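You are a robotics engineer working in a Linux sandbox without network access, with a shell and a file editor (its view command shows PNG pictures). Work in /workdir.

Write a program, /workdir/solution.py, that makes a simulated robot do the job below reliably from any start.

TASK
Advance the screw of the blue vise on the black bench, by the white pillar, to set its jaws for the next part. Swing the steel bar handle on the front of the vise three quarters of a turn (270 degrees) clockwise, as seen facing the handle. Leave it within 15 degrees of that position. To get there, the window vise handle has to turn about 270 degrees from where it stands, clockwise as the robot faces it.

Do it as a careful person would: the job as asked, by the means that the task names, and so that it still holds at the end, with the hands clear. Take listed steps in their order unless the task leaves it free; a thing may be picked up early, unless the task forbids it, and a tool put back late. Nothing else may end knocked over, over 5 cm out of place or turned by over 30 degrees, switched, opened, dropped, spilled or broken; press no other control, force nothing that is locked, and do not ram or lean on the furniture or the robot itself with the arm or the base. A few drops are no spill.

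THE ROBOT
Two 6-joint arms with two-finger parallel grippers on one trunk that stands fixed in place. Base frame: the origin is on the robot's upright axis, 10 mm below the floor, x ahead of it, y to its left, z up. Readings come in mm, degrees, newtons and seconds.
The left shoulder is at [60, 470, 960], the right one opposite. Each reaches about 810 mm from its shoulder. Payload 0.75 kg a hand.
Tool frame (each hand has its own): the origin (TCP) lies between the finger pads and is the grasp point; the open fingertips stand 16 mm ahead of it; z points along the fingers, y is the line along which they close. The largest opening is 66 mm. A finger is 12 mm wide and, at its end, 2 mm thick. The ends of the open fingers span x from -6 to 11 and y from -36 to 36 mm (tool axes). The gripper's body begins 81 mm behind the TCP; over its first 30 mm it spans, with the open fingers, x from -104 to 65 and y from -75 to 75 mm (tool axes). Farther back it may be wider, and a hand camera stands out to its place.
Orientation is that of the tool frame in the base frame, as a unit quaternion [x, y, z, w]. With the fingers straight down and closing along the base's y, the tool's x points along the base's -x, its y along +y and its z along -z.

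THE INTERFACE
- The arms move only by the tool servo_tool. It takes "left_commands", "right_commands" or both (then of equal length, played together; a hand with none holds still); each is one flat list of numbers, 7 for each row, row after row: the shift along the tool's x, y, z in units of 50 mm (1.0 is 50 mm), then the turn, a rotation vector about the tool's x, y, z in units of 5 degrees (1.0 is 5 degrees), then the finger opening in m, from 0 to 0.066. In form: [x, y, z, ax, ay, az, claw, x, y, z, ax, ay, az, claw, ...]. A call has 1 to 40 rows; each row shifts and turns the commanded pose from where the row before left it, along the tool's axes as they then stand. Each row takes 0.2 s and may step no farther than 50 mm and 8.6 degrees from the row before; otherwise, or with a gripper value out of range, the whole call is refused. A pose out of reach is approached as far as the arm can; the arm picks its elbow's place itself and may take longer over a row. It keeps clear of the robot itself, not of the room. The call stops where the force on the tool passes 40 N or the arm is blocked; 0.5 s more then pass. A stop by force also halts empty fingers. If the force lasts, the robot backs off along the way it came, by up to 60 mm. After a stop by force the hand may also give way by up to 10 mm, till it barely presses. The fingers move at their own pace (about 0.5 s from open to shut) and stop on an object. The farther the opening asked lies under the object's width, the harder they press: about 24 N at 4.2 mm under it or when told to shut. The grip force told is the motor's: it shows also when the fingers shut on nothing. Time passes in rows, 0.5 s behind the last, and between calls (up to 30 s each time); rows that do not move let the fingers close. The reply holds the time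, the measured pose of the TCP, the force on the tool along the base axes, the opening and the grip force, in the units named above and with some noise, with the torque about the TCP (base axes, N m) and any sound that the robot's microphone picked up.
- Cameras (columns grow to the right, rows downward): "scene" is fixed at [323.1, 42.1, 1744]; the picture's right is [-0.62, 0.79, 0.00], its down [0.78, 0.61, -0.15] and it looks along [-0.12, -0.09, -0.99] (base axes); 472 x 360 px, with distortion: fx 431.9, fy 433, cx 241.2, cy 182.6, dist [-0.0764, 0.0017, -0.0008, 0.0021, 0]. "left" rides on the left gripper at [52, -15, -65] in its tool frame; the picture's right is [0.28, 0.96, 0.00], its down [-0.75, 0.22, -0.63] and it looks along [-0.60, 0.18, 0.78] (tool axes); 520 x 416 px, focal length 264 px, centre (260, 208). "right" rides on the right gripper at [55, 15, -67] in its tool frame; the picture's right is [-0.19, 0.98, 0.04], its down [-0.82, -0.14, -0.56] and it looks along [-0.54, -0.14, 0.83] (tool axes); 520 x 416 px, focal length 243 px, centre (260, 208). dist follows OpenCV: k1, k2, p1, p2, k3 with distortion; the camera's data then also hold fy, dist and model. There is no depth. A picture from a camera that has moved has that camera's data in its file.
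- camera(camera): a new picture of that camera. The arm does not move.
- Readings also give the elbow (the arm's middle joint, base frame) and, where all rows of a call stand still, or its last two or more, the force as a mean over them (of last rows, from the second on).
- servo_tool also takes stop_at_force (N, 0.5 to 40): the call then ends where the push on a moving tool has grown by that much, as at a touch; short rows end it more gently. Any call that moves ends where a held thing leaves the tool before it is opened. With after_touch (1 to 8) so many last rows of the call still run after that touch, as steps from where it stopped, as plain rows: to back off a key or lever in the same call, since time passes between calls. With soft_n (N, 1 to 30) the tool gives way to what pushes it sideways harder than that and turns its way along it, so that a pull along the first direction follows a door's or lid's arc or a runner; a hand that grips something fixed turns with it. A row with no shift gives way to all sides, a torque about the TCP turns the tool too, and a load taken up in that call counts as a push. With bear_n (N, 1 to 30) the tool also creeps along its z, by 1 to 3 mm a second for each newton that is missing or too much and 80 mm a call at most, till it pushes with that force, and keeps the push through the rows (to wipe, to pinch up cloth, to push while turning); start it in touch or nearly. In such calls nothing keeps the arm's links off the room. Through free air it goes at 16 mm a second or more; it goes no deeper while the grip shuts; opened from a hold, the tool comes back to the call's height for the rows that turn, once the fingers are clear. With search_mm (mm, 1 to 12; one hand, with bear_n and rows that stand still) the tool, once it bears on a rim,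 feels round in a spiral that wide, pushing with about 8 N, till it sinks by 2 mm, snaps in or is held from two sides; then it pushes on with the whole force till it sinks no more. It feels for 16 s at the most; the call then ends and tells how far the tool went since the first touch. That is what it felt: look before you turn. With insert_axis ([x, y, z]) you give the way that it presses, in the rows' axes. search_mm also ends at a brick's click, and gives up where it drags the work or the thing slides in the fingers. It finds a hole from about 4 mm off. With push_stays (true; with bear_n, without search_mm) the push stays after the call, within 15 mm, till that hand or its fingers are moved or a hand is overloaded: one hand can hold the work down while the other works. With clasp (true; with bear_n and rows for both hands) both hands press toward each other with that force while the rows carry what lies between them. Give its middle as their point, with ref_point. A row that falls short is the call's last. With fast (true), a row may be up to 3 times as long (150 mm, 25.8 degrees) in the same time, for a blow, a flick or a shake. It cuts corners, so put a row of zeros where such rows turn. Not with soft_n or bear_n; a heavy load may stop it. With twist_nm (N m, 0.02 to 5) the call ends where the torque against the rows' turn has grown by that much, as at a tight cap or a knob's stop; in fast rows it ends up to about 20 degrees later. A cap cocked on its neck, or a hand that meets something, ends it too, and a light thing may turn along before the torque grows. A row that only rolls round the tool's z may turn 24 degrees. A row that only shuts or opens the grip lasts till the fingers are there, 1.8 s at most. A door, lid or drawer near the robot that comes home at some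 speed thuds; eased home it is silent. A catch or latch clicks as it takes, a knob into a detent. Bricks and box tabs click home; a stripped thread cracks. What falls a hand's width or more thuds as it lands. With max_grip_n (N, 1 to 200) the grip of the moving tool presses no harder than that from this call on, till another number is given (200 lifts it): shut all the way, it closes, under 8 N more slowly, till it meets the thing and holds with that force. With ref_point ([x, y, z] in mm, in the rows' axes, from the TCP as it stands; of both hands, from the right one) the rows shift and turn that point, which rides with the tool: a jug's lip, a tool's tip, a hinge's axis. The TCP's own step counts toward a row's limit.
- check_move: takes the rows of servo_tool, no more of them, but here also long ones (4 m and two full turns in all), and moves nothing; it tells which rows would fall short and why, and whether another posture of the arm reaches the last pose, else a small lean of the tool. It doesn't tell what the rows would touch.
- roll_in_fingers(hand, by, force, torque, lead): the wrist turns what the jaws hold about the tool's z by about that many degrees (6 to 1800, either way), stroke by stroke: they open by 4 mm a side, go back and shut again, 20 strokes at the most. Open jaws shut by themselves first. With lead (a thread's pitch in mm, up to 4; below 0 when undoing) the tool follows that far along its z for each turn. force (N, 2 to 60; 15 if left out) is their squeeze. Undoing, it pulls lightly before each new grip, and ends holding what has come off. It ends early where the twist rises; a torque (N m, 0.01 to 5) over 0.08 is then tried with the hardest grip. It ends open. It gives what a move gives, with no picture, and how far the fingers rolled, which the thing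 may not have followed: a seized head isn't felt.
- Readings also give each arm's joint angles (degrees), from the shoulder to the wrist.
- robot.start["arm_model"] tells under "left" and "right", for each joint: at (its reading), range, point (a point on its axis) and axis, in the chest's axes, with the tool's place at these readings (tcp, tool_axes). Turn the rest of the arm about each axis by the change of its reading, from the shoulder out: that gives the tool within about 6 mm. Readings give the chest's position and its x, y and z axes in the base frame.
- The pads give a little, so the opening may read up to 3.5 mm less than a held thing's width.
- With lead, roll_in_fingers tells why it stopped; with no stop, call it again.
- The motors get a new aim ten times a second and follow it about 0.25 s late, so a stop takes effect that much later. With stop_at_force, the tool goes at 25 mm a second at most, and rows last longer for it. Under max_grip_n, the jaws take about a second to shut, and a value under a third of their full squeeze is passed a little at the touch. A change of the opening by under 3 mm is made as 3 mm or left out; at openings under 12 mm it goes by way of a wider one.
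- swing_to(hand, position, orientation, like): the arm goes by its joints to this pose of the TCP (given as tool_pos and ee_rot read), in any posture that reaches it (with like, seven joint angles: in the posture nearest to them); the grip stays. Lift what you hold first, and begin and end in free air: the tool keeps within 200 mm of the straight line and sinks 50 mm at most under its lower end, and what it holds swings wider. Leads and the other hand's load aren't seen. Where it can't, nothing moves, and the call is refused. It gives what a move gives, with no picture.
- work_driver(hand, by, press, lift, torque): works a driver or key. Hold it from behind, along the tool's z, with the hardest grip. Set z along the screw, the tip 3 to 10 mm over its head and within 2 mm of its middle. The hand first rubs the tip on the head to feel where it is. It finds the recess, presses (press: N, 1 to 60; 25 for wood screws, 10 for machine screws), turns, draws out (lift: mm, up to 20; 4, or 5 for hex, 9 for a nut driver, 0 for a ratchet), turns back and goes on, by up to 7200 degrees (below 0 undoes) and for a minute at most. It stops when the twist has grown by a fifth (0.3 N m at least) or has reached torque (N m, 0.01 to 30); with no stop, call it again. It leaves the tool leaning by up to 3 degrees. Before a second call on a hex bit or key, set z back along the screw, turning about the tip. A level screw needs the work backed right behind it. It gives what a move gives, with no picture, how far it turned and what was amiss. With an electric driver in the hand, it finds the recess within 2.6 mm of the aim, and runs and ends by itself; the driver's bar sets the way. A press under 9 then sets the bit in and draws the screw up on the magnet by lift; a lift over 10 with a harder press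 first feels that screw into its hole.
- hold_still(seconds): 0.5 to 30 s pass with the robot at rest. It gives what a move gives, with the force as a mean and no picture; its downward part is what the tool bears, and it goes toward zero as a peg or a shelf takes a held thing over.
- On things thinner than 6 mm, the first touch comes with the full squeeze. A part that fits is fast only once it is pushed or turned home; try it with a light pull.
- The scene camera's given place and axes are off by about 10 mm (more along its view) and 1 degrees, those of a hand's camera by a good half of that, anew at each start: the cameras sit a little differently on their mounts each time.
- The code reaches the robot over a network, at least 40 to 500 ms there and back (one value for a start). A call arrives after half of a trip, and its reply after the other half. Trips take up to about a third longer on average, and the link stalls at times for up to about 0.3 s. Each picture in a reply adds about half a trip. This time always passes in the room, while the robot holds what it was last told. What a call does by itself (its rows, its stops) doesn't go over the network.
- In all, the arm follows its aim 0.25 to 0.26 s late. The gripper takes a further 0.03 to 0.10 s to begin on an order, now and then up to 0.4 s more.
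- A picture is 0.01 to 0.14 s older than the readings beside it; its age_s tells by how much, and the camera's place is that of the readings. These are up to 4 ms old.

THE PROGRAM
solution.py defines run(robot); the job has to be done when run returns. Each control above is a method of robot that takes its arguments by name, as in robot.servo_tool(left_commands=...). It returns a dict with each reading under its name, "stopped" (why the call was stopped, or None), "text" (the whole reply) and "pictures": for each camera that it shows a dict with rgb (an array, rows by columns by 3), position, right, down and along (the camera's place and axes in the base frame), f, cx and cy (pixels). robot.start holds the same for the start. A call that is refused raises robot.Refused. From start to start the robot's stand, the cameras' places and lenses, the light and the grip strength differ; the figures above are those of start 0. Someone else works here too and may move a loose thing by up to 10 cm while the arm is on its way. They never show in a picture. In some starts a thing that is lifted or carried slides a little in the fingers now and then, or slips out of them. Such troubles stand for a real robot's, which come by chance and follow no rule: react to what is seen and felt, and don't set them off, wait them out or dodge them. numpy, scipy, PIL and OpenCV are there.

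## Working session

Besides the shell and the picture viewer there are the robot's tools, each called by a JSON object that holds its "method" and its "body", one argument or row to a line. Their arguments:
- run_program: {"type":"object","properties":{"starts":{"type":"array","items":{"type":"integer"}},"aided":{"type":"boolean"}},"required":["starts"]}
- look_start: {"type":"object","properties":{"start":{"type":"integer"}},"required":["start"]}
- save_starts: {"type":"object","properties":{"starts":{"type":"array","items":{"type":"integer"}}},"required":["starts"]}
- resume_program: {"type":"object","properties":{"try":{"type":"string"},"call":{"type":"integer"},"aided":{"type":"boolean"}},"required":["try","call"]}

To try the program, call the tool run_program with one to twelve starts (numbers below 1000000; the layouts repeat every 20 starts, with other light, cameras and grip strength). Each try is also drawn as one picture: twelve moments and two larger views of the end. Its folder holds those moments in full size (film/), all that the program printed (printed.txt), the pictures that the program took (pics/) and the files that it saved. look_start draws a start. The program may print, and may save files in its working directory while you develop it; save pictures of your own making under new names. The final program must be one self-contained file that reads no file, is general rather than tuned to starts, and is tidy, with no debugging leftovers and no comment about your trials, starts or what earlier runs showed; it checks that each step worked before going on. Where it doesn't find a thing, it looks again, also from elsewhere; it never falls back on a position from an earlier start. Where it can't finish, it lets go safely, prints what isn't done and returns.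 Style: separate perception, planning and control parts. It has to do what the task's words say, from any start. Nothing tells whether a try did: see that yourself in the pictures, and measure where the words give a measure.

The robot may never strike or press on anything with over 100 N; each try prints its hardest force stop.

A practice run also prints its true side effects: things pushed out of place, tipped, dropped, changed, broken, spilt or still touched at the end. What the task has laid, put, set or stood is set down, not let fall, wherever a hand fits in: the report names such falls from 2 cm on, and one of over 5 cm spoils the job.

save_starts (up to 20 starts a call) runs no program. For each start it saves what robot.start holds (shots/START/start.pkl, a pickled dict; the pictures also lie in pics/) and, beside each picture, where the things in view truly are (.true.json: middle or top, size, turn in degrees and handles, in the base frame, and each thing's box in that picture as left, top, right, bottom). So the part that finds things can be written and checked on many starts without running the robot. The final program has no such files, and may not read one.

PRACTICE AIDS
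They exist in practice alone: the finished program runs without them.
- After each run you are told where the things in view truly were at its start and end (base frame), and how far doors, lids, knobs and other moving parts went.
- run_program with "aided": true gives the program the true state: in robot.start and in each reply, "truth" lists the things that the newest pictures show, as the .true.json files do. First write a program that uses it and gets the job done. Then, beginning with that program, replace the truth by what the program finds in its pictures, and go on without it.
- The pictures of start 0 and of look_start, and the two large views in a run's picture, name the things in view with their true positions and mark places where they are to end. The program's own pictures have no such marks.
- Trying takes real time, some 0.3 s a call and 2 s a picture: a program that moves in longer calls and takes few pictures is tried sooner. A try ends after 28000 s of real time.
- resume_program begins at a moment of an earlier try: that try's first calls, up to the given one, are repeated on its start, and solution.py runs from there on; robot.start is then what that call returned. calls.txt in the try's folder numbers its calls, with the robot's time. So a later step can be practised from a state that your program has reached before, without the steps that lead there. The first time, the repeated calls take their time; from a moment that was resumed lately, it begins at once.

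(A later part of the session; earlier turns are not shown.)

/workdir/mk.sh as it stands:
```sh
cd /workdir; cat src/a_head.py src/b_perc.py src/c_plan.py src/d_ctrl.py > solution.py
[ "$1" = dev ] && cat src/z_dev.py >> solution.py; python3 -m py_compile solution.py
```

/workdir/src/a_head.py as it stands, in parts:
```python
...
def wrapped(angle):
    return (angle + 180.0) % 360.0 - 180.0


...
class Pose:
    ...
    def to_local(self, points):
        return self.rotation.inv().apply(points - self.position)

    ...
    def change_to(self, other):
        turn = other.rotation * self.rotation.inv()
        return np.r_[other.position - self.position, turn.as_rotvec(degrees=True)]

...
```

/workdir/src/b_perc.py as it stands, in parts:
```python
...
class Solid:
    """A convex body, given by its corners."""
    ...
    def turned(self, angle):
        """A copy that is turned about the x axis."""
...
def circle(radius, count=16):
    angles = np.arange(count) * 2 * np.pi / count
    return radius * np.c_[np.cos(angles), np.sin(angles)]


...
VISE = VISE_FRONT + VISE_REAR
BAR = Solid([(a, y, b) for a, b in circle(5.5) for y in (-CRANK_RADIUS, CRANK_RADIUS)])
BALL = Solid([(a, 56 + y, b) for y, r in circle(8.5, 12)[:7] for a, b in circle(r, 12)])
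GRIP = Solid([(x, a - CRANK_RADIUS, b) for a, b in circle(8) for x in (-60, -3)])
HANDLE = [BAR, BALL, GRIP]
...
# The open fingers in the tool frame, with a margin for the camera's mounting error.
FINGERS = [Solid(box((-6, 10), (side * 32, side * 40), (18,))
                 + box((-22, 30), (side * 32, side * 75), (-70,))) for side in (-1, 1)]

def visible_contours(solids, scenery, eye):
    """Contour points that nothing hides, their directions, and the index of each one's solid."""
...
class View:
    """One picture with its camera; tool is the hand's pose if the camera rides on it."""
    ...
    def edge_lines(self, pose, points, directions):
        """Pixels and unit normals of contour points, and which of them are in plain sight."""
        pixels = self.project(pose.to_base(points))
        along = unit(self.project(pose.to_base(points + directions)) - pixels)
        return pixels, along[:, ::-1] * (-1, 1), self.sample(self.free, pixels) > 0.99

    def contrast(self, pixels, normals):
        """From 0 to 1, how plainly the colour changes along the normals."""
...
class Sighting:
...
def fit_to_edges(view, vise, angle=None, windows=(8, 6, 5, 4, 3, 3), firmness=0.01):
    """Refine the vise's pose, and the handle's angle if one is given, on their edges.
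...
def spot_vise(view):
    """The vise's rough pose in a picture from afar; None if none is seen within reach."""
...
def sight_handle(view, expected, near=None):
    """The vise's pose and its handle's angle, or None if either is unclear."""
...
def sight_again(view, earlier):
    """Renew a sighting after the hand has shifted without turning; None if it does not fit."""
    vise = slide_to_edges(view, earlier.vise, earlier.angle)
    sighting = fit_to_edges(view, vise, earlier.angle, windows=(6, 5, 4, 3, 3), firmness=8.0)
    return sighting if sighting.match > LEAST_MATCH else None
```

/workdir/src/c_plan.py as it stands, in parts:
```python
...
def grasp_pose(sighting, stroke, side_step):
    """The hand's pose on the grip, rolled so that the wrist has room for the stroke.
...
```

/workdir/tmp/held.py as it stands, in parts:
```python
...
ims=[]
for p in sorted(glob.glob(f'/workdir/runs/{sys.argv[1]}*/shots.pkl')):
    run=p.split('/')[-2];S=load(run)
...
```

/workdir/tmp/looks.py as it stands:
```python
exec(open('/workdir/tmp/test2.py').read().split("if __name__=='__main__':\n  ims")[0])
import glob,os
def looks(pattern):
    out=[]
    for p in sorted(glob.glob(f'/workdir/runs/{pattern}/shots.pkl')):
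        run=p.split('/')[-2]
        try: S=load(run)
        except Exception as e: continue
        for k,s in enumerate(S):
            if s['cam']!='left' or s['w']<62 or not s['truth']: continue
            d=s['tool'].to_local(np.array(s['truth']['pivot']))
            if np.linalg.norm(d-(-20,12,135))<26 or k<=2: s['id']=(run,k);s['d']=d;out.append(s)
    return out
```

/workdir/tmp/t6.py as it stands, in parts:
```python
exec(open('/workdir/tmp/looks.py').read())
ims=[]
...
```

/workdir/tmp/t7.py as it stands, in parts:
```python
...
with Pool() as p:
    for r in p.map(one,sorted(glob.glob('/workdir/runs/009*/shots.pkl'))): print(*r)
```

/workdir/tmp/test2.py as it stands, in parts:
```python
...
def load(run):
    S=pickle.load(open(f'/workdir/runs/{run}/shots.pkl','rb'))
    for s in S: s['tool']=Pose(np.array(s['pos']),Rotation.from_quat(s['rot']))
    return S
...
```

View /workdir/tmp/a.png

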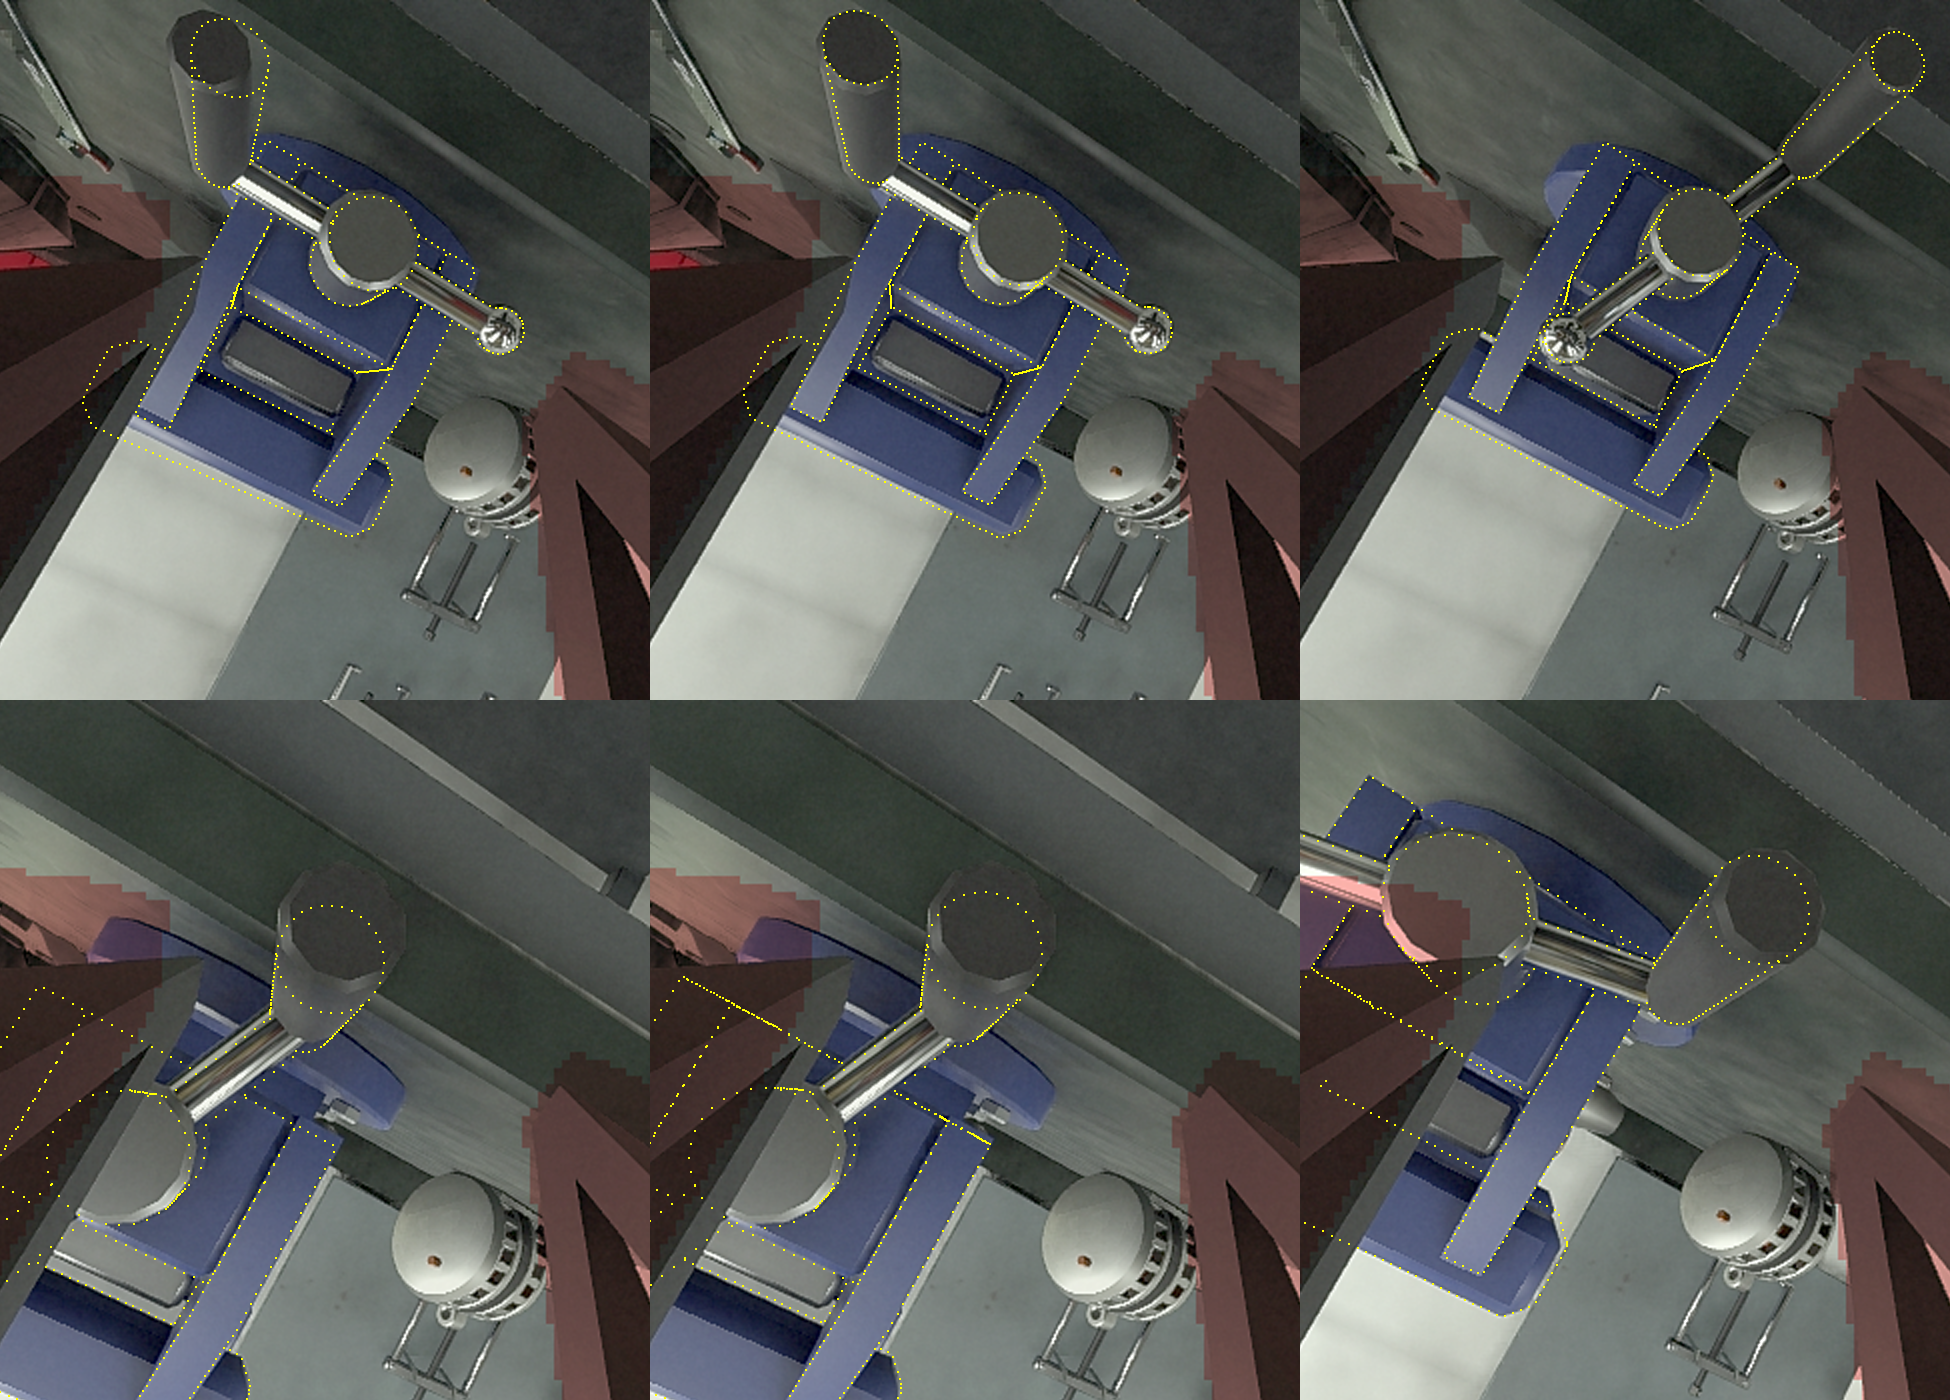

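```bash
cd /workdir && cat > tmp/t8.py <<'EOF'
exec(open('/workdir/tmp/looks.py').read())
from multiprocessing import Pool
mk=lambda f: Sighting(Pose(f[0],Rotation.from_quat(f[1])),f[2],f[3])
V=[(8,-60,-3,52),(9,-60,-3,52),(9,-62,-3,52),(9,-58,-3,52),(9,-60,0,52),(9,-60,-3,53),(9,-60,-3,54),(9.5,-60,-3,53),(9,-62,-5,53)]
def one(p):
    global HANDLE
    run=p.split('/')[-2];S=load(run);out=[]
    for k,s in enumerate(S):
        if s.get('fit') and k>2:
            v=View(s['pic'],s['tool']);o=mk(s['fit']);row=[]
            for r,x0,x1,R in V:
                G=Solid([(x, a - R, b) for a, b in circle(r) for x in (x0, x1)]);HANDLE=[BAR,BALL,G]
                e=fit_to_edges(v,o.vise,o.angle,windows=(6,5,4,3,3),firmness=.3)
                h=[q.turned(e.angle) for q in HANDLE]
                pts,d,_=visible_contours(h[2:],h+VISE,e.vise.to_local(v.eye));px,n,ins=v.edge_lines(e.vise,pts,d)
                row.append((e.match,(v.contrast(px,n)*ins).mean()))
            out.append(row)
    return out
with Pool() as p: R=np.concatenate(p.map(one,sorted(glob.glob('/workdir/runs/009*/shots.pkl'))))
for v,m in zip(V,R.mean(0)): print(v,m*1000)
EOF
OMP_NUM_THREADS=1 python3 tmp/t8.py
```

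```text
(8, -60, -3, 52) [764.4 457.5]
(9, -60, -3, 52) [783.2 513.2]
(9, -62, -3, 52) [780.1 500.5]
(9, -58, -3, 52) [781.3 514.5]
(9, -60, 0, 52) [785.1 516.6]
(9, -60, -3, 53) [778.9 510.2]
(9, -60, -3, 54) [775.4 481.3]
(9.5, -60, -3, 53) [772.7 499.7]
(9, -62, -5, 53) [773.5 491.7]
```

```bash
cd /workdir && sed -i 's/for a, b in circle(8) for x in (-60, -3)/for a, b in circle(9) for x in (-59, -1)/; s/(side \* 32, side \* 40)/(side * 29, side * 40)/; s/(side \* 32, side \* 75)/(side * 30, side * 75)/' src/b_perc.py && cat > tmp/t9.py <<'EOF'
exec(open('/workdir/tmp/looks.py').read())
from multiprocessing import Pool
mk=lambda f: Sighting(Pose(f[0],Rotation.from_quat(f[1])),f[2],f[3])
def one(p):
    run=p.split('/')[-2];S=load(run);out=[run];vise=spot_vise(View(S[0]['pic']));out.append(vise and vise.position.round())
    for k,s in enumerate(S):
        if s.get('kind')=='look':
            e=sight_handle(View(s['pic'],s['tool']),vise)
            if e is None: out.append('NONE');continue
            vise=e.vise;si=e;out.append(f"| {e.angle%360:.1f}({wrapped(e.angle-s['fit'][2]):+.1f}) {e.match:.2f}")
        if s.get('kind')=='again':
            e=sight_again(View(s['pic'],s['tool']),si);o=mk(s['fit'])
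            out.append('none' if e is None else f"{grasp_pose(o,1,0).change_to(grasp_pose(e,1,0))[:3].round().astype(int)} {e.match:.2f}")
    return out
with Pool() as p:
    for r in p.map(one,sorted(glob.glob(f'/workdir/runs/{sys.argv[1]}*/shots.pkl'))): print(*r)
EOF
OMP_NUM_THREADS=1 python3 tmp/t9.py 009; bash mk.sh dev
```

```text
009_start100 [386.  86. 983.] | 357.6(-0.5) 0.82 | 2.1(+2.3) 0.79 | 1.6(+0.4) 0.73 [ 0  0 -1] 0.69 | 50.0(-0.7) 0.79 [ 0 -1  0] 0.73 | 106.3(+0.2) 0.79 [0 1 0] 0.77 | 162.0(-0.6) 0.76 [ 2  0 -2] 0.68 | 214.0(+0.6) 0.73 [-2  1  3] 0.77 | 244.9(-1.0) 0.71 [ 0  0 -1] 0.75 | 266.1(+0.2) 0.76
009_start101 [411.  81. 974.] | 0.4(+1.4) 0.79 | 1.8(+1.0) 0.77 | 0.5(-0.5) 0.70 [ 0  2 -1] 0.65 | 52.8(-1.4) 0.75 [ 0 -1  1] 0.69 | 102.0(+0.5) 0.77 [-1  1  0] 0.72 | 139.1(-1.5) 0.74 [17  1 -9] 0.76 | 173.8(-1.0) 0.72 [ 1  0 -1] 0.62 | 219.9(-0.2) 0.71 [0 1 0] 0.60 | 271.8(+0.1) 0.75
009_start102 [399. 117. 968.] | 0.6(+0.5) 0.85 | 359.9(-0.7) 0.79 | 0.1(+1.1) 0.78 [-4  2  1] 0.66 | 51.0(-0.7) 0.83 [-1  0  1] 0.85 | 99.6(+0.7) 0.76 [ 0  1 -1] 0.78 | 139.3(+1.1) 0.81 [1 0 0] 0.81 | 178.4(-1.0) 0.71 [1 0 0] 0.77 | 222.2(-0.2) 0.80 [ 2 -1 -1] 0.68 | 265.7(-0.2) 0.81
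009_start103 [450. 103. 972.] | 1.2(+0.4) 0.90 | 0.3(-4.0) 0.78 | 3.4(+2.3) 0.71 [ 2  1 -1] 0.68 | 51.5(+3.5) 0.74 [-3  3 -3] 0.66 | 85.0(-0.7) 0.77 [ 0  0 -1] 0.82 | 132.3(+0.4) 0.80 [-1  1  1] 0.81 | 176.7(-1.0) 0.80 [ 1  1 -1] 0.72 | 217.0(+0.1) 0.73 [ 0 -1 -1] 0.66 | 272.6(-0.4) 0.76
009_start105 [380. 163. 973.] | 359.6(-1.1) 0.85 | 359.8(+0.4) 0.85 NONE [ 3  0 -2] 0.81 | 51.4(+0.5) 0.80 [ 1  0 -2] 0.84 | 108.9(+0.4) 0.81 [ 0 -1  0] 0.80 | 165.9(+0.7) 0.81 [-2  0  3] 0.73 | 216.9(-1.0) 0.77 [1 0 1] 0.67 | 274.2(+1.6) 0.81
009_start106 [452. 118. 951.] | 0.6(+0.6) 0.91 | 1.0(-3.7) 0.81 | 1.0(+0.8) 0.72 [ 5 -1  0] 0.78 | 51.1(-0.2) 0.86 [0 1 0] 0.86 | 108.0(+0.5) 0.82 [ 0 -1  0] 0.86 | 163.4(+0.7) 0.84 [ 0 -1  0] 0.85 | 217.0(-1.0) 0.80 [ 2  0 -1] 0.76 | 271.3(-0.3) 0.85
009_start108 [401. 153. 953.] NONE | 359.9(+0.3) 0.79 | 358.2(-0.1) 0.70 [-1  1  0] 0.82 | 52.5(+1.1) 0.70 [ 1 -1 -1] 0.75 | 96.0(+0.3) 0.80 [-2  1  1] 0.84 | 135.5(+0.6) 0.80 [-8  2  2] 0.74 | 176.4(+1.2) 0.78 [-3  3  2] 0.71 | 220.8(-0.3) 0.76 [-1  0  1] 0.72 | 270.2(-0.3) 0.80
009_start110 [391.  68. 957.] | 0.0(+1.2) 0.90 | 0.1(+0.1) 0.84 | 0.8(-0.5) 0.85 [-3  1  0] 0.79 | 53.0(-0.2) 0.83 [-1  0  1] 0.85 | 104.0(+0.2) 0.81 [0 0 1] 0.83 | 153.6(-0.5) 0.82 [-1  0  1] 0.88 | 189.8(-0.6) 0.85 [1 0 0] 0.80 | 231.2(-0.1) 0.83 [1 1 2] 0.74 | 274.8(+0.1) 0.80
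009_start111 [443. 160. 937.] | 0.7(+0.6) 0.88 | 355.9(-5.8) 0.64 | 0.4(-0.0) 0.72 [0 0 0] 0.66 | 53.2(+1.4) 0.79 [ 1  0 -2] 0.83 | 112.0(-0.2) 0.81 [-3  0 -3] 0.72 | 166.3(-0.9) 0.79 [ 2  1 -2] 0.78 | 216.1(-1.9) 0.73 [ 1  3 -3] 0.66 | 278.1(+0.7) 0.78 [ 0  1 -1] 0.78 | 265.9(-0.4) 0.80
009_start112 [433. 168. 968.] | 0.3(-0.3) 0.88 | 1.3(+1.6) 0.72 | 1.4(+0.5) 0.80 [-1  1 -1] 0.85 | 52.6(+0.3) 0.83 [ 2  0 -2] 0.78 | 113.3(-0.1) 0.83 [ 0 -1 -1] 0.80 | 164.8(+0.6) 0.80 [-1  0  1] 0.86 | 219.6(-0.2) 0.82 [1 0 0] 0.74 | 270.7(-0.7) 0.82
009_start4 [459. 147. 955.] | 0.0(-0.2) 0.87 | 2.1(+1.2) 0.81 | 1.3(+0.1) 0.72 [0 0 0] 0.72 | 47.4(+0.6) 0.83 [ 1  0 -2] 0.82 | 84.5(-0.8) 0.81 [ 0 -1  0] 0.87 | 126.5(+0.3) 0.82 [ 2  0 -1] 0.81 | 171.3(+1.5) 0.79 [0 0 0] 0.85 | 221.7(+1.8) 0.76 [-1 -2  3] 0.72 | 274.1(+0.0) 0.84
009_start7 None NONE | 359.7(+0.1) 0.80 | 2.3(+2.3) 0.78 | 1.7(-1.0) 0.73 [0 0 1] 0.76 | 60.6(-0.2) 0.81 [-1  1  0] 0.80 | 105.8(+0.2) 0.78 [-1  1  1] 0.82 | 154.7(+0.6) 0.82 [3 1 3] 0.68 | 190.8(-1.9) 0.72 [ 1  0 -3] 0.65 | 230.8(-0.1) 0.72 [1 1 0] 0.68 | 267.8(-0.0) 0.82
```

{"method": "run_program", "body": {
  "starts": [107,113,114,115,116,117,118,119,104,109,211,203]
}}

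```text
start 107: the program ran to its end; ended at 181 s after 116 calls; force stops 0; side effects: none; picture: runs/010_start107/film.png
truly, at the start (base frame, mm): window vise handle middle [383.0, 158.0, 962.0], turned to 0.0 degrees (shut 0.0, open 3600.0); window vise jaw middle [444.0, 178.0, 991.0], slid to 0.0 (shut 0.0, open 50.0); combination wrench middle [620.0, -28.0, 901.0], turned 2.0 degrees; combination wrench middle [653.0, -174.0, 900.0], turned 62.0 degrees
truly, at the end (base frame, mm): window vise handle middle [385.0, 172.0, 975.0], turned to 268.8 degrees (shut 0.0, open 3600.0); window vise jaw middle [447.0, 179.0, 991.0], slid to 3.7 (shut 0.0, open 50.0); combination wrench middle [601.0, -410.0, 900.0], turned 39.0 degrees
truly, parts that move: window vise handle turns from 0 (shut) to 3600 (open) degrees: 0 at the start, 0 to 268.8 on the way, 268.8 at the end; window vise jaw slides from 0 (shut) to 50 (open) mm: 0 at the start, 0 to 3.7 on the way, 3.7 at the end
The handle has turned 63 of 270 degrees.
The handle has turned 107 of 270 degrees.
The handle has turned 151 of 270 degrees.
MISSED
The handle has turned 146 of 270 degrees.
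The handle has turned 170 of 270 degrees.
The handle has turned 221 of 270 degrees.
The handle has turned 261 of 270 degrees.
The handle has turned 268 of 270 degrees.
Done: the handle stands 268 degrees clockwise of where it was.

start 113: the program ran to its end; ended at 147 s after 98 calls; force stops 0; side effects: none; picture: runs/010_start113/film.png
truly, at the start (base frame, mm): window vise handle middle [384.0, 131.0, 974.0], turned to 0.0 degrees (shut 0.0, open 3600.0); window vise jaw middle [447.0, 143.0, 1004.0], slid to 0.0 (shut 0.0, open 50.0); combination wrench middle [585.0, -103.0, 913.0], turned -1.0 degrees; combination wrench middle [585.0, -208.0, 912.0], turned 6.0 degrees
truly, at the end (base frame, mm): window vise handle middle [388.0, 146.0, 988.0], turned to 266.3 degrees (shut 0.0, open 3600.0); window vise jaw middle [451.0, 143.0, 1004.0], slid to 3.7 (shut 0.0, open 50.0); combination wrench middle [581.0, -396.0, 913.0], turned 46.0 degrees; combination wrench middle [585.0, -208.0, 912.0], turned 6.0 degrees
truly, parts that move: window vise handle turns from 0 (shut) to 3600 (open) degrees: 0 at the start, 0 to 266.3 on the way, 266.3 at the end; window vise jaw slides from 0 (shut) to 50 (open) mm: 0 at the start, 0 to 3.7 on the way, 3.7 at the end
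The handle has turned 48 of 270 degrees.
The handle has turned 89 of 270 degrees.
The handle has turned 135 of 270 degrees.
The handle has turned 179 of 270 degrees.
The handle has turned 224 of 270 degrees.
The handle has turned 263 of 270 degrees.
The handle has turned 268 of 270 degrees.
Done: the handle stands 268 degrees clockwise of where it was.

start 114: the program ran to its end; ended at 140 s after 100 calls; force stops 0; side effects: none; picture: runs/010_start114/film.png
truly, at the start (base frame, mm): window vise handle middle [369.0, 93.0, 969.0], turned to 0.0 degrees (shut 0.0, open 3600.0); window vise jaw middle [431.0, 110.0, 998.0], slid to 0.0 (shut 0.0, open 50.0); combination wrench middle [549.0, -261.0, 907.0], turned 37.0 degrees; combination wrench middle [589.0, -119.0, 908.0], turned -5.0 degrees; combination wrench middle [585.0, -505.0, 907.0], turned 39.0 degrees
truly, at the end (base frame, mm): window vise handle middle [372.0, 107.0, 982.0], turned to 269.8 degrees (shut 0.0, open 3600.0); window vise jaw middle [434.0, 110.0, 998.0], slid to 3.7 (shut 0.0, open 50.0); combination wrench middle [549.0, -261.0, 907.0], turned 37.0 degrees; combination wrench middle [585.0, -505.0, 907.0], turned 39.0 degrees
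truly, parts that move: window vise handle turns from 0 (shut) to 3600 (open) degrees: 0 at the start, 0 to 277.8 on the way, 269.8 at the end; window vise jaw slides from 0 (shut) to 50 (open) mm: 0 at the start, 0 to 3.9 on the way, 3.7 at the end
The handle has turned 46 of 270 degrees.
The handle has turned 82 of 270 degrees.
The handle has turned 129 of 270 degrees.
The handle has turned 176 of 270 degrees.
The handle has turned 218 of 270 degrees.
The handle has turned 276 of 270 degrees.
The handle has turned 271 of 270 degrees.
Done: the handle stands 271 degrees clockwise of where it was.

start 115: the program ran to its end; ended at 128 s after 89 calls; force stops 0; side effects: none; picture: runs/010_start115/film.png
truly, at the start (base frame, mm): window vise handle middle [359.0, 138.0, 971.0], turned to 0.0 degrees (shut 0.0, open 3600.0); window vise jaw middle [420.0, 158.0, 1000.0], slid to 0.0 (shut 0.0, open 50.0); combination wrench middle [611.0, -67.0, 910.0], turned 18.0 degrees; combination wrench middle [638.0, -234.0, 909.0], turned 71.0 degrees
truly, at the end (base frame, mm): window vise handle middle [362.0, 151.0, 985.0], turned to 272.6 degrees (shut 0.0, open 3600.0); window vise jaw middle [424.0, 159.0, 1000.0], slid to 3.8 (shut 0.0, open 50.0)
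truly, parts that move: window vise handle turns from 0 (shut) to 3600 (open) degrees: 0 at the start, 0 to 272.6 on the way, 272.6 at the end; window vise jaw slides from 0 (shut) to 50 (open) mm: 0 at the start, 0 to 3.8 on the way, 3.8 at the end
The handle has turned 58 of 270 degrees.
The handle has turned 111 of 270 degrees.
The handle has turned 161 of 270 degrees.
The handle has turned 212 of 270 degrees.
The handle has turned 242 of 270 degrees.
The handle has turned 272 of 270 degrees.
Done: the handle stands 272 degrees clockwise of where it was.

start 116: the program ran to its end; ended at 169 s after 112 calls; force stops 0; side effects: none; picture: runs/010_start116/film.png
truly, at the start (base frame, mm): window vise handle middle [464.0, 69.0, 958.0], turned to 0.0 degrees (shut 0.0, open 3600.0); window vise jaw middle [527.0, 78.0, 987.0], slid to 0.0 (shut 0.0, open 50.0); combination wrench middle [664.0, -156.0, 897.0], turned -8.0 degrees; combination wrench middle [668.0, -275.0, 896.0], turned -48.0 degrees
truly, at the end (base frame, mm): window vise handle middle [469.0, 83.0, 972.0], turned to 267.0 degrees (shut 0.0, open 3600.0); window vise jaw middle [531.0, 78.0, 987.0], slid to 3.7 (shut 0.0, open 50.0)
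truly, parts that move: window vise handle turns from 0 (shut) to 3600 (open) degrees: 0 at the start, 0 to 276.2 on the way, 267 at the end; window vise jaw slides from 0 (shut) to 50 (open) mm: 0 at the start, 0 to 3.8 on the way, 3.7 at the end
LOOK NONE 1
The handle has turned 51 of 270 degrees.
The handle has turned 93 of 270 degrees.
The handle has turned 135 of 270 degrees.
The handle has turned 177 of 270 degrees.
The handle has turned 221 of 270 degrees.
The handle has turned 276 of 270 degrees.
The handle has turned 267 of 270 degrees.
Done: the handle stands 267 degrees clockwise of where it was.

start 117: the program ran to its end; ended at 152 s after 102 calls; force stops 0; side effects: none; picture: runs/010_start117/film.png
truly, at the start (base frame, mm): window vise handle middle [367.0, 86.0, 971.0], turned to 0.0 degrees (shut 0.0, open 3600.0); window vise jaw middle [428.0, 103.0, 1001.0], slid to 0.0 (shut 0.0, open 50.0); combination wrench middle [585.0, -162.0, 911.0], turned 10.0 degrees; combination wrench middle [620.0, -323.0, 910.0], turned 10.0 degrees
truly, at the end (base frame, mm): window vise handle middle [370.0, 100.0, 985.0], turned to 269.2 degrees (shut 0.0, open 3600.0); window vise jaw middle [432.0, 103.0, 1001.0], slid to 3.7 (shut 0.0, open 50.0); combination wrench middle [620.0, -323.0, 910.0], turned 10.0 degrees; combination wrench middle [585.0, -162.0, 911.0], turned 10.0 degrees; combination wrench middle [610.0, -445.0, 910.0], turned 1.0 degrees
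truly, parts that move: window vise handle turns from 0 (shut) to 3600 (open) degrees: 0 at the start, 0 to 275.9 on the way, 269.2 at the end; window vise jaw slides from 0 (shut) to 50 (open) mm: 0 at the start, 0 to 3.8 on the way, 3.7 at the end
The handle has turned 48 of 270 degrees.
The handle has turned 100 of 270 degrees.
The handle has turned 145 of 270 degrees.
The handle has turned 187 of 270 degrees.
The handle has turned 230 of 270 degrees.
The handle has turned 276 of 270 degrees.
The handle has turned 269 of 270 degrees.
Done: the handle stands 269 degrees clockwise of where it was.

start 118: the program ran to its end; ended at 153 s after 83 calls; force stops 0; side effects: none; picture: runs/010_start118/film.png
truly, at the start (base frame, mm): window vise handle middle [367.0, 145.0, 964.0], turned to 0.0 degrees (shut 0.0, open 3600.0); window vise jaw middle [428.0, 166.0, 993.0], slid to 0.0 (shut 0.0, open 50.0); combination wrench middle [576.0, -162.0, 902.0], turned -24.0 degrees; combination wrench middle [598.0, -82.0, 903.0], turned -16.0 degrees
truly, at the end (base frame, mm): window vise handle middle [369.0, 159.0, 978.0], turned to 271.4 degrees (shut 0.0, open 3600.0); window vise jaw middle [431.0, 167.0, 993.0], slid to 3.8 (shut 0.0, open 50.0); combination wrench middle [576.0, -162.0, 902.0], turned -24.0 degrees
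truly, parts that move: window vise handle turns from 0 (shut) to 3600 (open) degrees: 0 at the start, 0 to 271.4 on the way, 271.4 at the end; window vise jaw slides from 0 (shut) to 50 (open) mm: 0 at the start, 0 to 3.8 on the way, 3.8 at the end
The handle has turned 52 of 270 degrees.
The handle has turned 103 of 270 degrees.
The handle has turned 156 of 270 degrees.
The handle has turned 192 of 270 degrees.
The handle has turned 232 of 270 degrees.
The handle has turned 271 of 270 degrees.
Done: the handle stands 271 degrees clockwise of where it was.

start 119: the program ran to its end; ended at 134 s after 90 calls; force stops 0; side effects: none; picture: runs/010_start119/film.png
truly, at the start (base frame, mm): window vise handle middle [458.0, 69.0, 964.0], turned to 0.0 degrees (shut 0.0, open 3600.0); window vise jaw middle [522.0, 78.0, 994.0], slid to 0.0 (shut 0.0, open 50.0); combination wrench middle [650.0, -201.0, 904.0], turned 14.0 degrees
truly, at the end (base frame, mm): window vise handle middle [463.0, 83.0, 978.0], turned to 268.6 degrees (shut 0.0, open 3600.0); window vise jaw middle [525.0, 78.0, 994.0], slid to 3.7 (shut 0.0, open 50.0); combination wrench middle [594.0, -380.0, 903.0], turned 26.0 degrees
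truly, parts that move: window vise handle turns from 0 (shut) to 3600 (open) degrees: 0 at the start, 0 to 268.6 on the way, 268.6 at the end; window vise jaw slides from 0 (shut) to 50 (open) mm: 0 at the start, 0 to 3.7 on the way, 3.7 at the end
The handle has turned 45 of 270 degrees.
The handle has turned 83 of 270 degrees.
The handle has turned 133 of 270 degrees.
The handle has turned 176 of 270 degrees.
The handle has turned 219 of 270 degrees.
The handle has turned 269 of 270 degrees.
Done: the handle stands 269 degrees clockwise of where it was.

start 104: the program ran to its end; ended at 149 s after 90 calls; force stops 0; side effects: none; picture: runs/010_start104/film.png
truly, at the start (base frame, mm): window vise handle middle [442.0, 145.0, 974.0], turned to 0.0 degrees (shut 0.0, open 3600.0); window vise jaw middle [505.0, 158.0, 1003.0], slid to 0.0 (shut 0.0, open 50.0); combination wrench middle [659.0, -187.0, 912.0], turned 34.0 degrees; combination wrench middle [655.0, -68.0, 913.0], turned -5.0 degrees
truly, at the end (base frame, mm): window vise handle middle [446.0, 159.0, 988.0], turned to 268.4 degrees (shut 0.0, open 3600.0); window vise jaw middle [508.0, 158.0, 1003.0], slid to 3.7 (shut 0.0, open 50.0); combination wrench middle [608.0, -355.0, 913.0], turned 46.0 degrees
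truly, parts that move: window vise handle turns from 0 (shut) to 3600 (open) degrees: 0 at the start, 0 to 268.4 on the way, 268.4 at the end; window vise jaw slides from 0 (shut) to 50 (open) mm: 0 at the start, 0 to 3.7 on the way, 3.7 at the end
The handle has turned 53 of 270 degrees.
The handle has turned 99 of 270 degrees.
The handle has turned 138 of 270 degrees.
The handle has turned 177 of 270 degrees.
The handle has turned 219 of 270 degrees.
The handle has turned 269 of 270 degrees.
Done: the handle stands 269 degrees clockwise of where it was.

start 109: the program ran to its end; ended at 177 s after 118 calls; force stops 0; side effects: none; picture: runs/010_start109/film.png
truly, at the start (base frame, mm): window vise handle middle [449.0, 57.0, 970.0], turned to 0.0 degrees (shut 0.0, open 3600.0); window vise jaw middle [512.0, 70.0, 1000.0], slid to 0.0 (shut 0.0, open 50.0); combination wrench middle [644.0, -306.0, 908.0], turned 12.0 degrees; combination wrench middle [675.0, -189.0, 909.0], turned -11.0 degrees
truly, at the end (base frame, mm): window vise handle middle [453.0, 71.0, 984.0], turned to 270.4 degrees (shut 0.0, open 3600.0); window vise jaw middle [516.0, 70.0, 1000.0], slid to 3.8 (shut 0.0, open 50.0)
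truly, parts that move: window vise handle turns from 0 (shut) to 3600 (open) degrees: 0 at the start, 0 to 270.4 on the way, 270.4 at the end; window vise jaw slides from 0 (shut) to 50 (open) mm: 0 at the start, 0 to 3.8 on the way, 3.8 at the end
The handle has turned 48 of 270 degrees.
The handle has turned 81 of 270 degrees.
The handle has turned 113 of 270 degrees.
The handle has turned 153 of 270 degrees.
The handle has turned 188 of 270 degrees.
The handle has turned 226 of 270 degrees.
The handle has turned 263 of 270 degrees.
The handle has turned 269 of 270 degrees.
Done: the handle stands 269 degrees clockwise of where it was.

start 211: the program ran to its end; ended at 131 s after 84 calls; force stops 0; side effects: none; picture: runs/010_start211/film.png
truly, at the start (base frame, mm): window vise handle middle [449.0, 127.0, 962.0], turned to 0.0 degrees (shut 0.0, open 3600.0); window vise jaw middle [511.0, 144.0, 992.0], slid to 0.0 (shut 0.0, open 50.0); combination wrench middle [633.0, -264.0, 901.0], turned 47.0 degrees; combination wrench middle [623.0, -393.0, 901.0], turned 48.0 degrees; combination wrench middle [687.0, -68.0, 902.0], turned 1.0 degrees
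truly, at the end (base frame, mm): window vise handle middle [452.0, 140.0, 976.0], turned to 270.6 degrees (shut 0.0, open 3600.0); window vise jaw middle [515.0, 144.0, 992.0], slid to 3.8 (shut 0.0, open 50.0); combination wrench middle [623.0, -393.0, 901.0], turned 48.0 degrees; combination wrench middle [633.0, -264.0, 901.0], turned 47.0 degrees
truly, parts that move: window vise handle turns from 0 (shut) to 3600 (open) degrees: 0 at the start, 0 to 270.6 on the way, 270.6 at the end; window vise jaw slides from 0 (shut) to 50 (open) mm: 0 at the start, 0 to 3.8 on the way, 3.8 at the end
The handle has turned 50 of 270 degrees.
The handle has turned 101 of 270 degrees.
The handle has turned 140 of 270 degrees.
The handle has turned 179 of 270 degrees.
The handle has turned 235 of 270 degrees.
The handle has turned 270 of 270 degrees.
Done: the handle stands 270 degrees clockwise of where it was.

start 203: the program ran to its end; ended at 132 s after 87 calls; force stops 0; side effects: none; picture: runs/010_start203/film.png
truly, at the start (base frame, mm): window vise handle middle [456.0, 98.0, 973.0], turned to 0.0 degrees (shut 0.0, open 3600.0); window vise jaw middle [518.0, 117.0, 1003.0], slid to 0.0 (shut 0.0, open 50.0); combination wrench middle [680.0, -137.0, 912.0], turned 20.0 degrees; combination wrench middle [702.0, -265.0, 911.0], turned 38.0 degrees
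truly, at the end (base frame, mm): window vise handle middle [459.0, 111.0, 987.0], turned to 274.8 degrees (shut 0.0, open 3600.0); window vise jaw middle [521.0, 117.0, 1003.0], slid to 3.8 (shut 0.0, open 50.0)
truly, parts that move: window vise handle turns from 0 (shut) to 3600 (open) degrees: 0 at the start, 0 to 274.8 on the way, 274.8 at the end; window vise jaw slides from 0 (shut) to 50 (open) mm: 0 at the start, 0 to 3.8 on the way, 3.8 at the end
The handle has turned 46 of 270 degrees.
The handle has turned 100 of 270 degrees.
The handle has turned 142 of 270 degrees.
The handle has turned 185 of 270 degrees.
The handle has turned 228 of 270 degrees.
The handle has turned 274 of 270 degrees.
Done: the handle stands 274 degrees clockwise of where it was.
```

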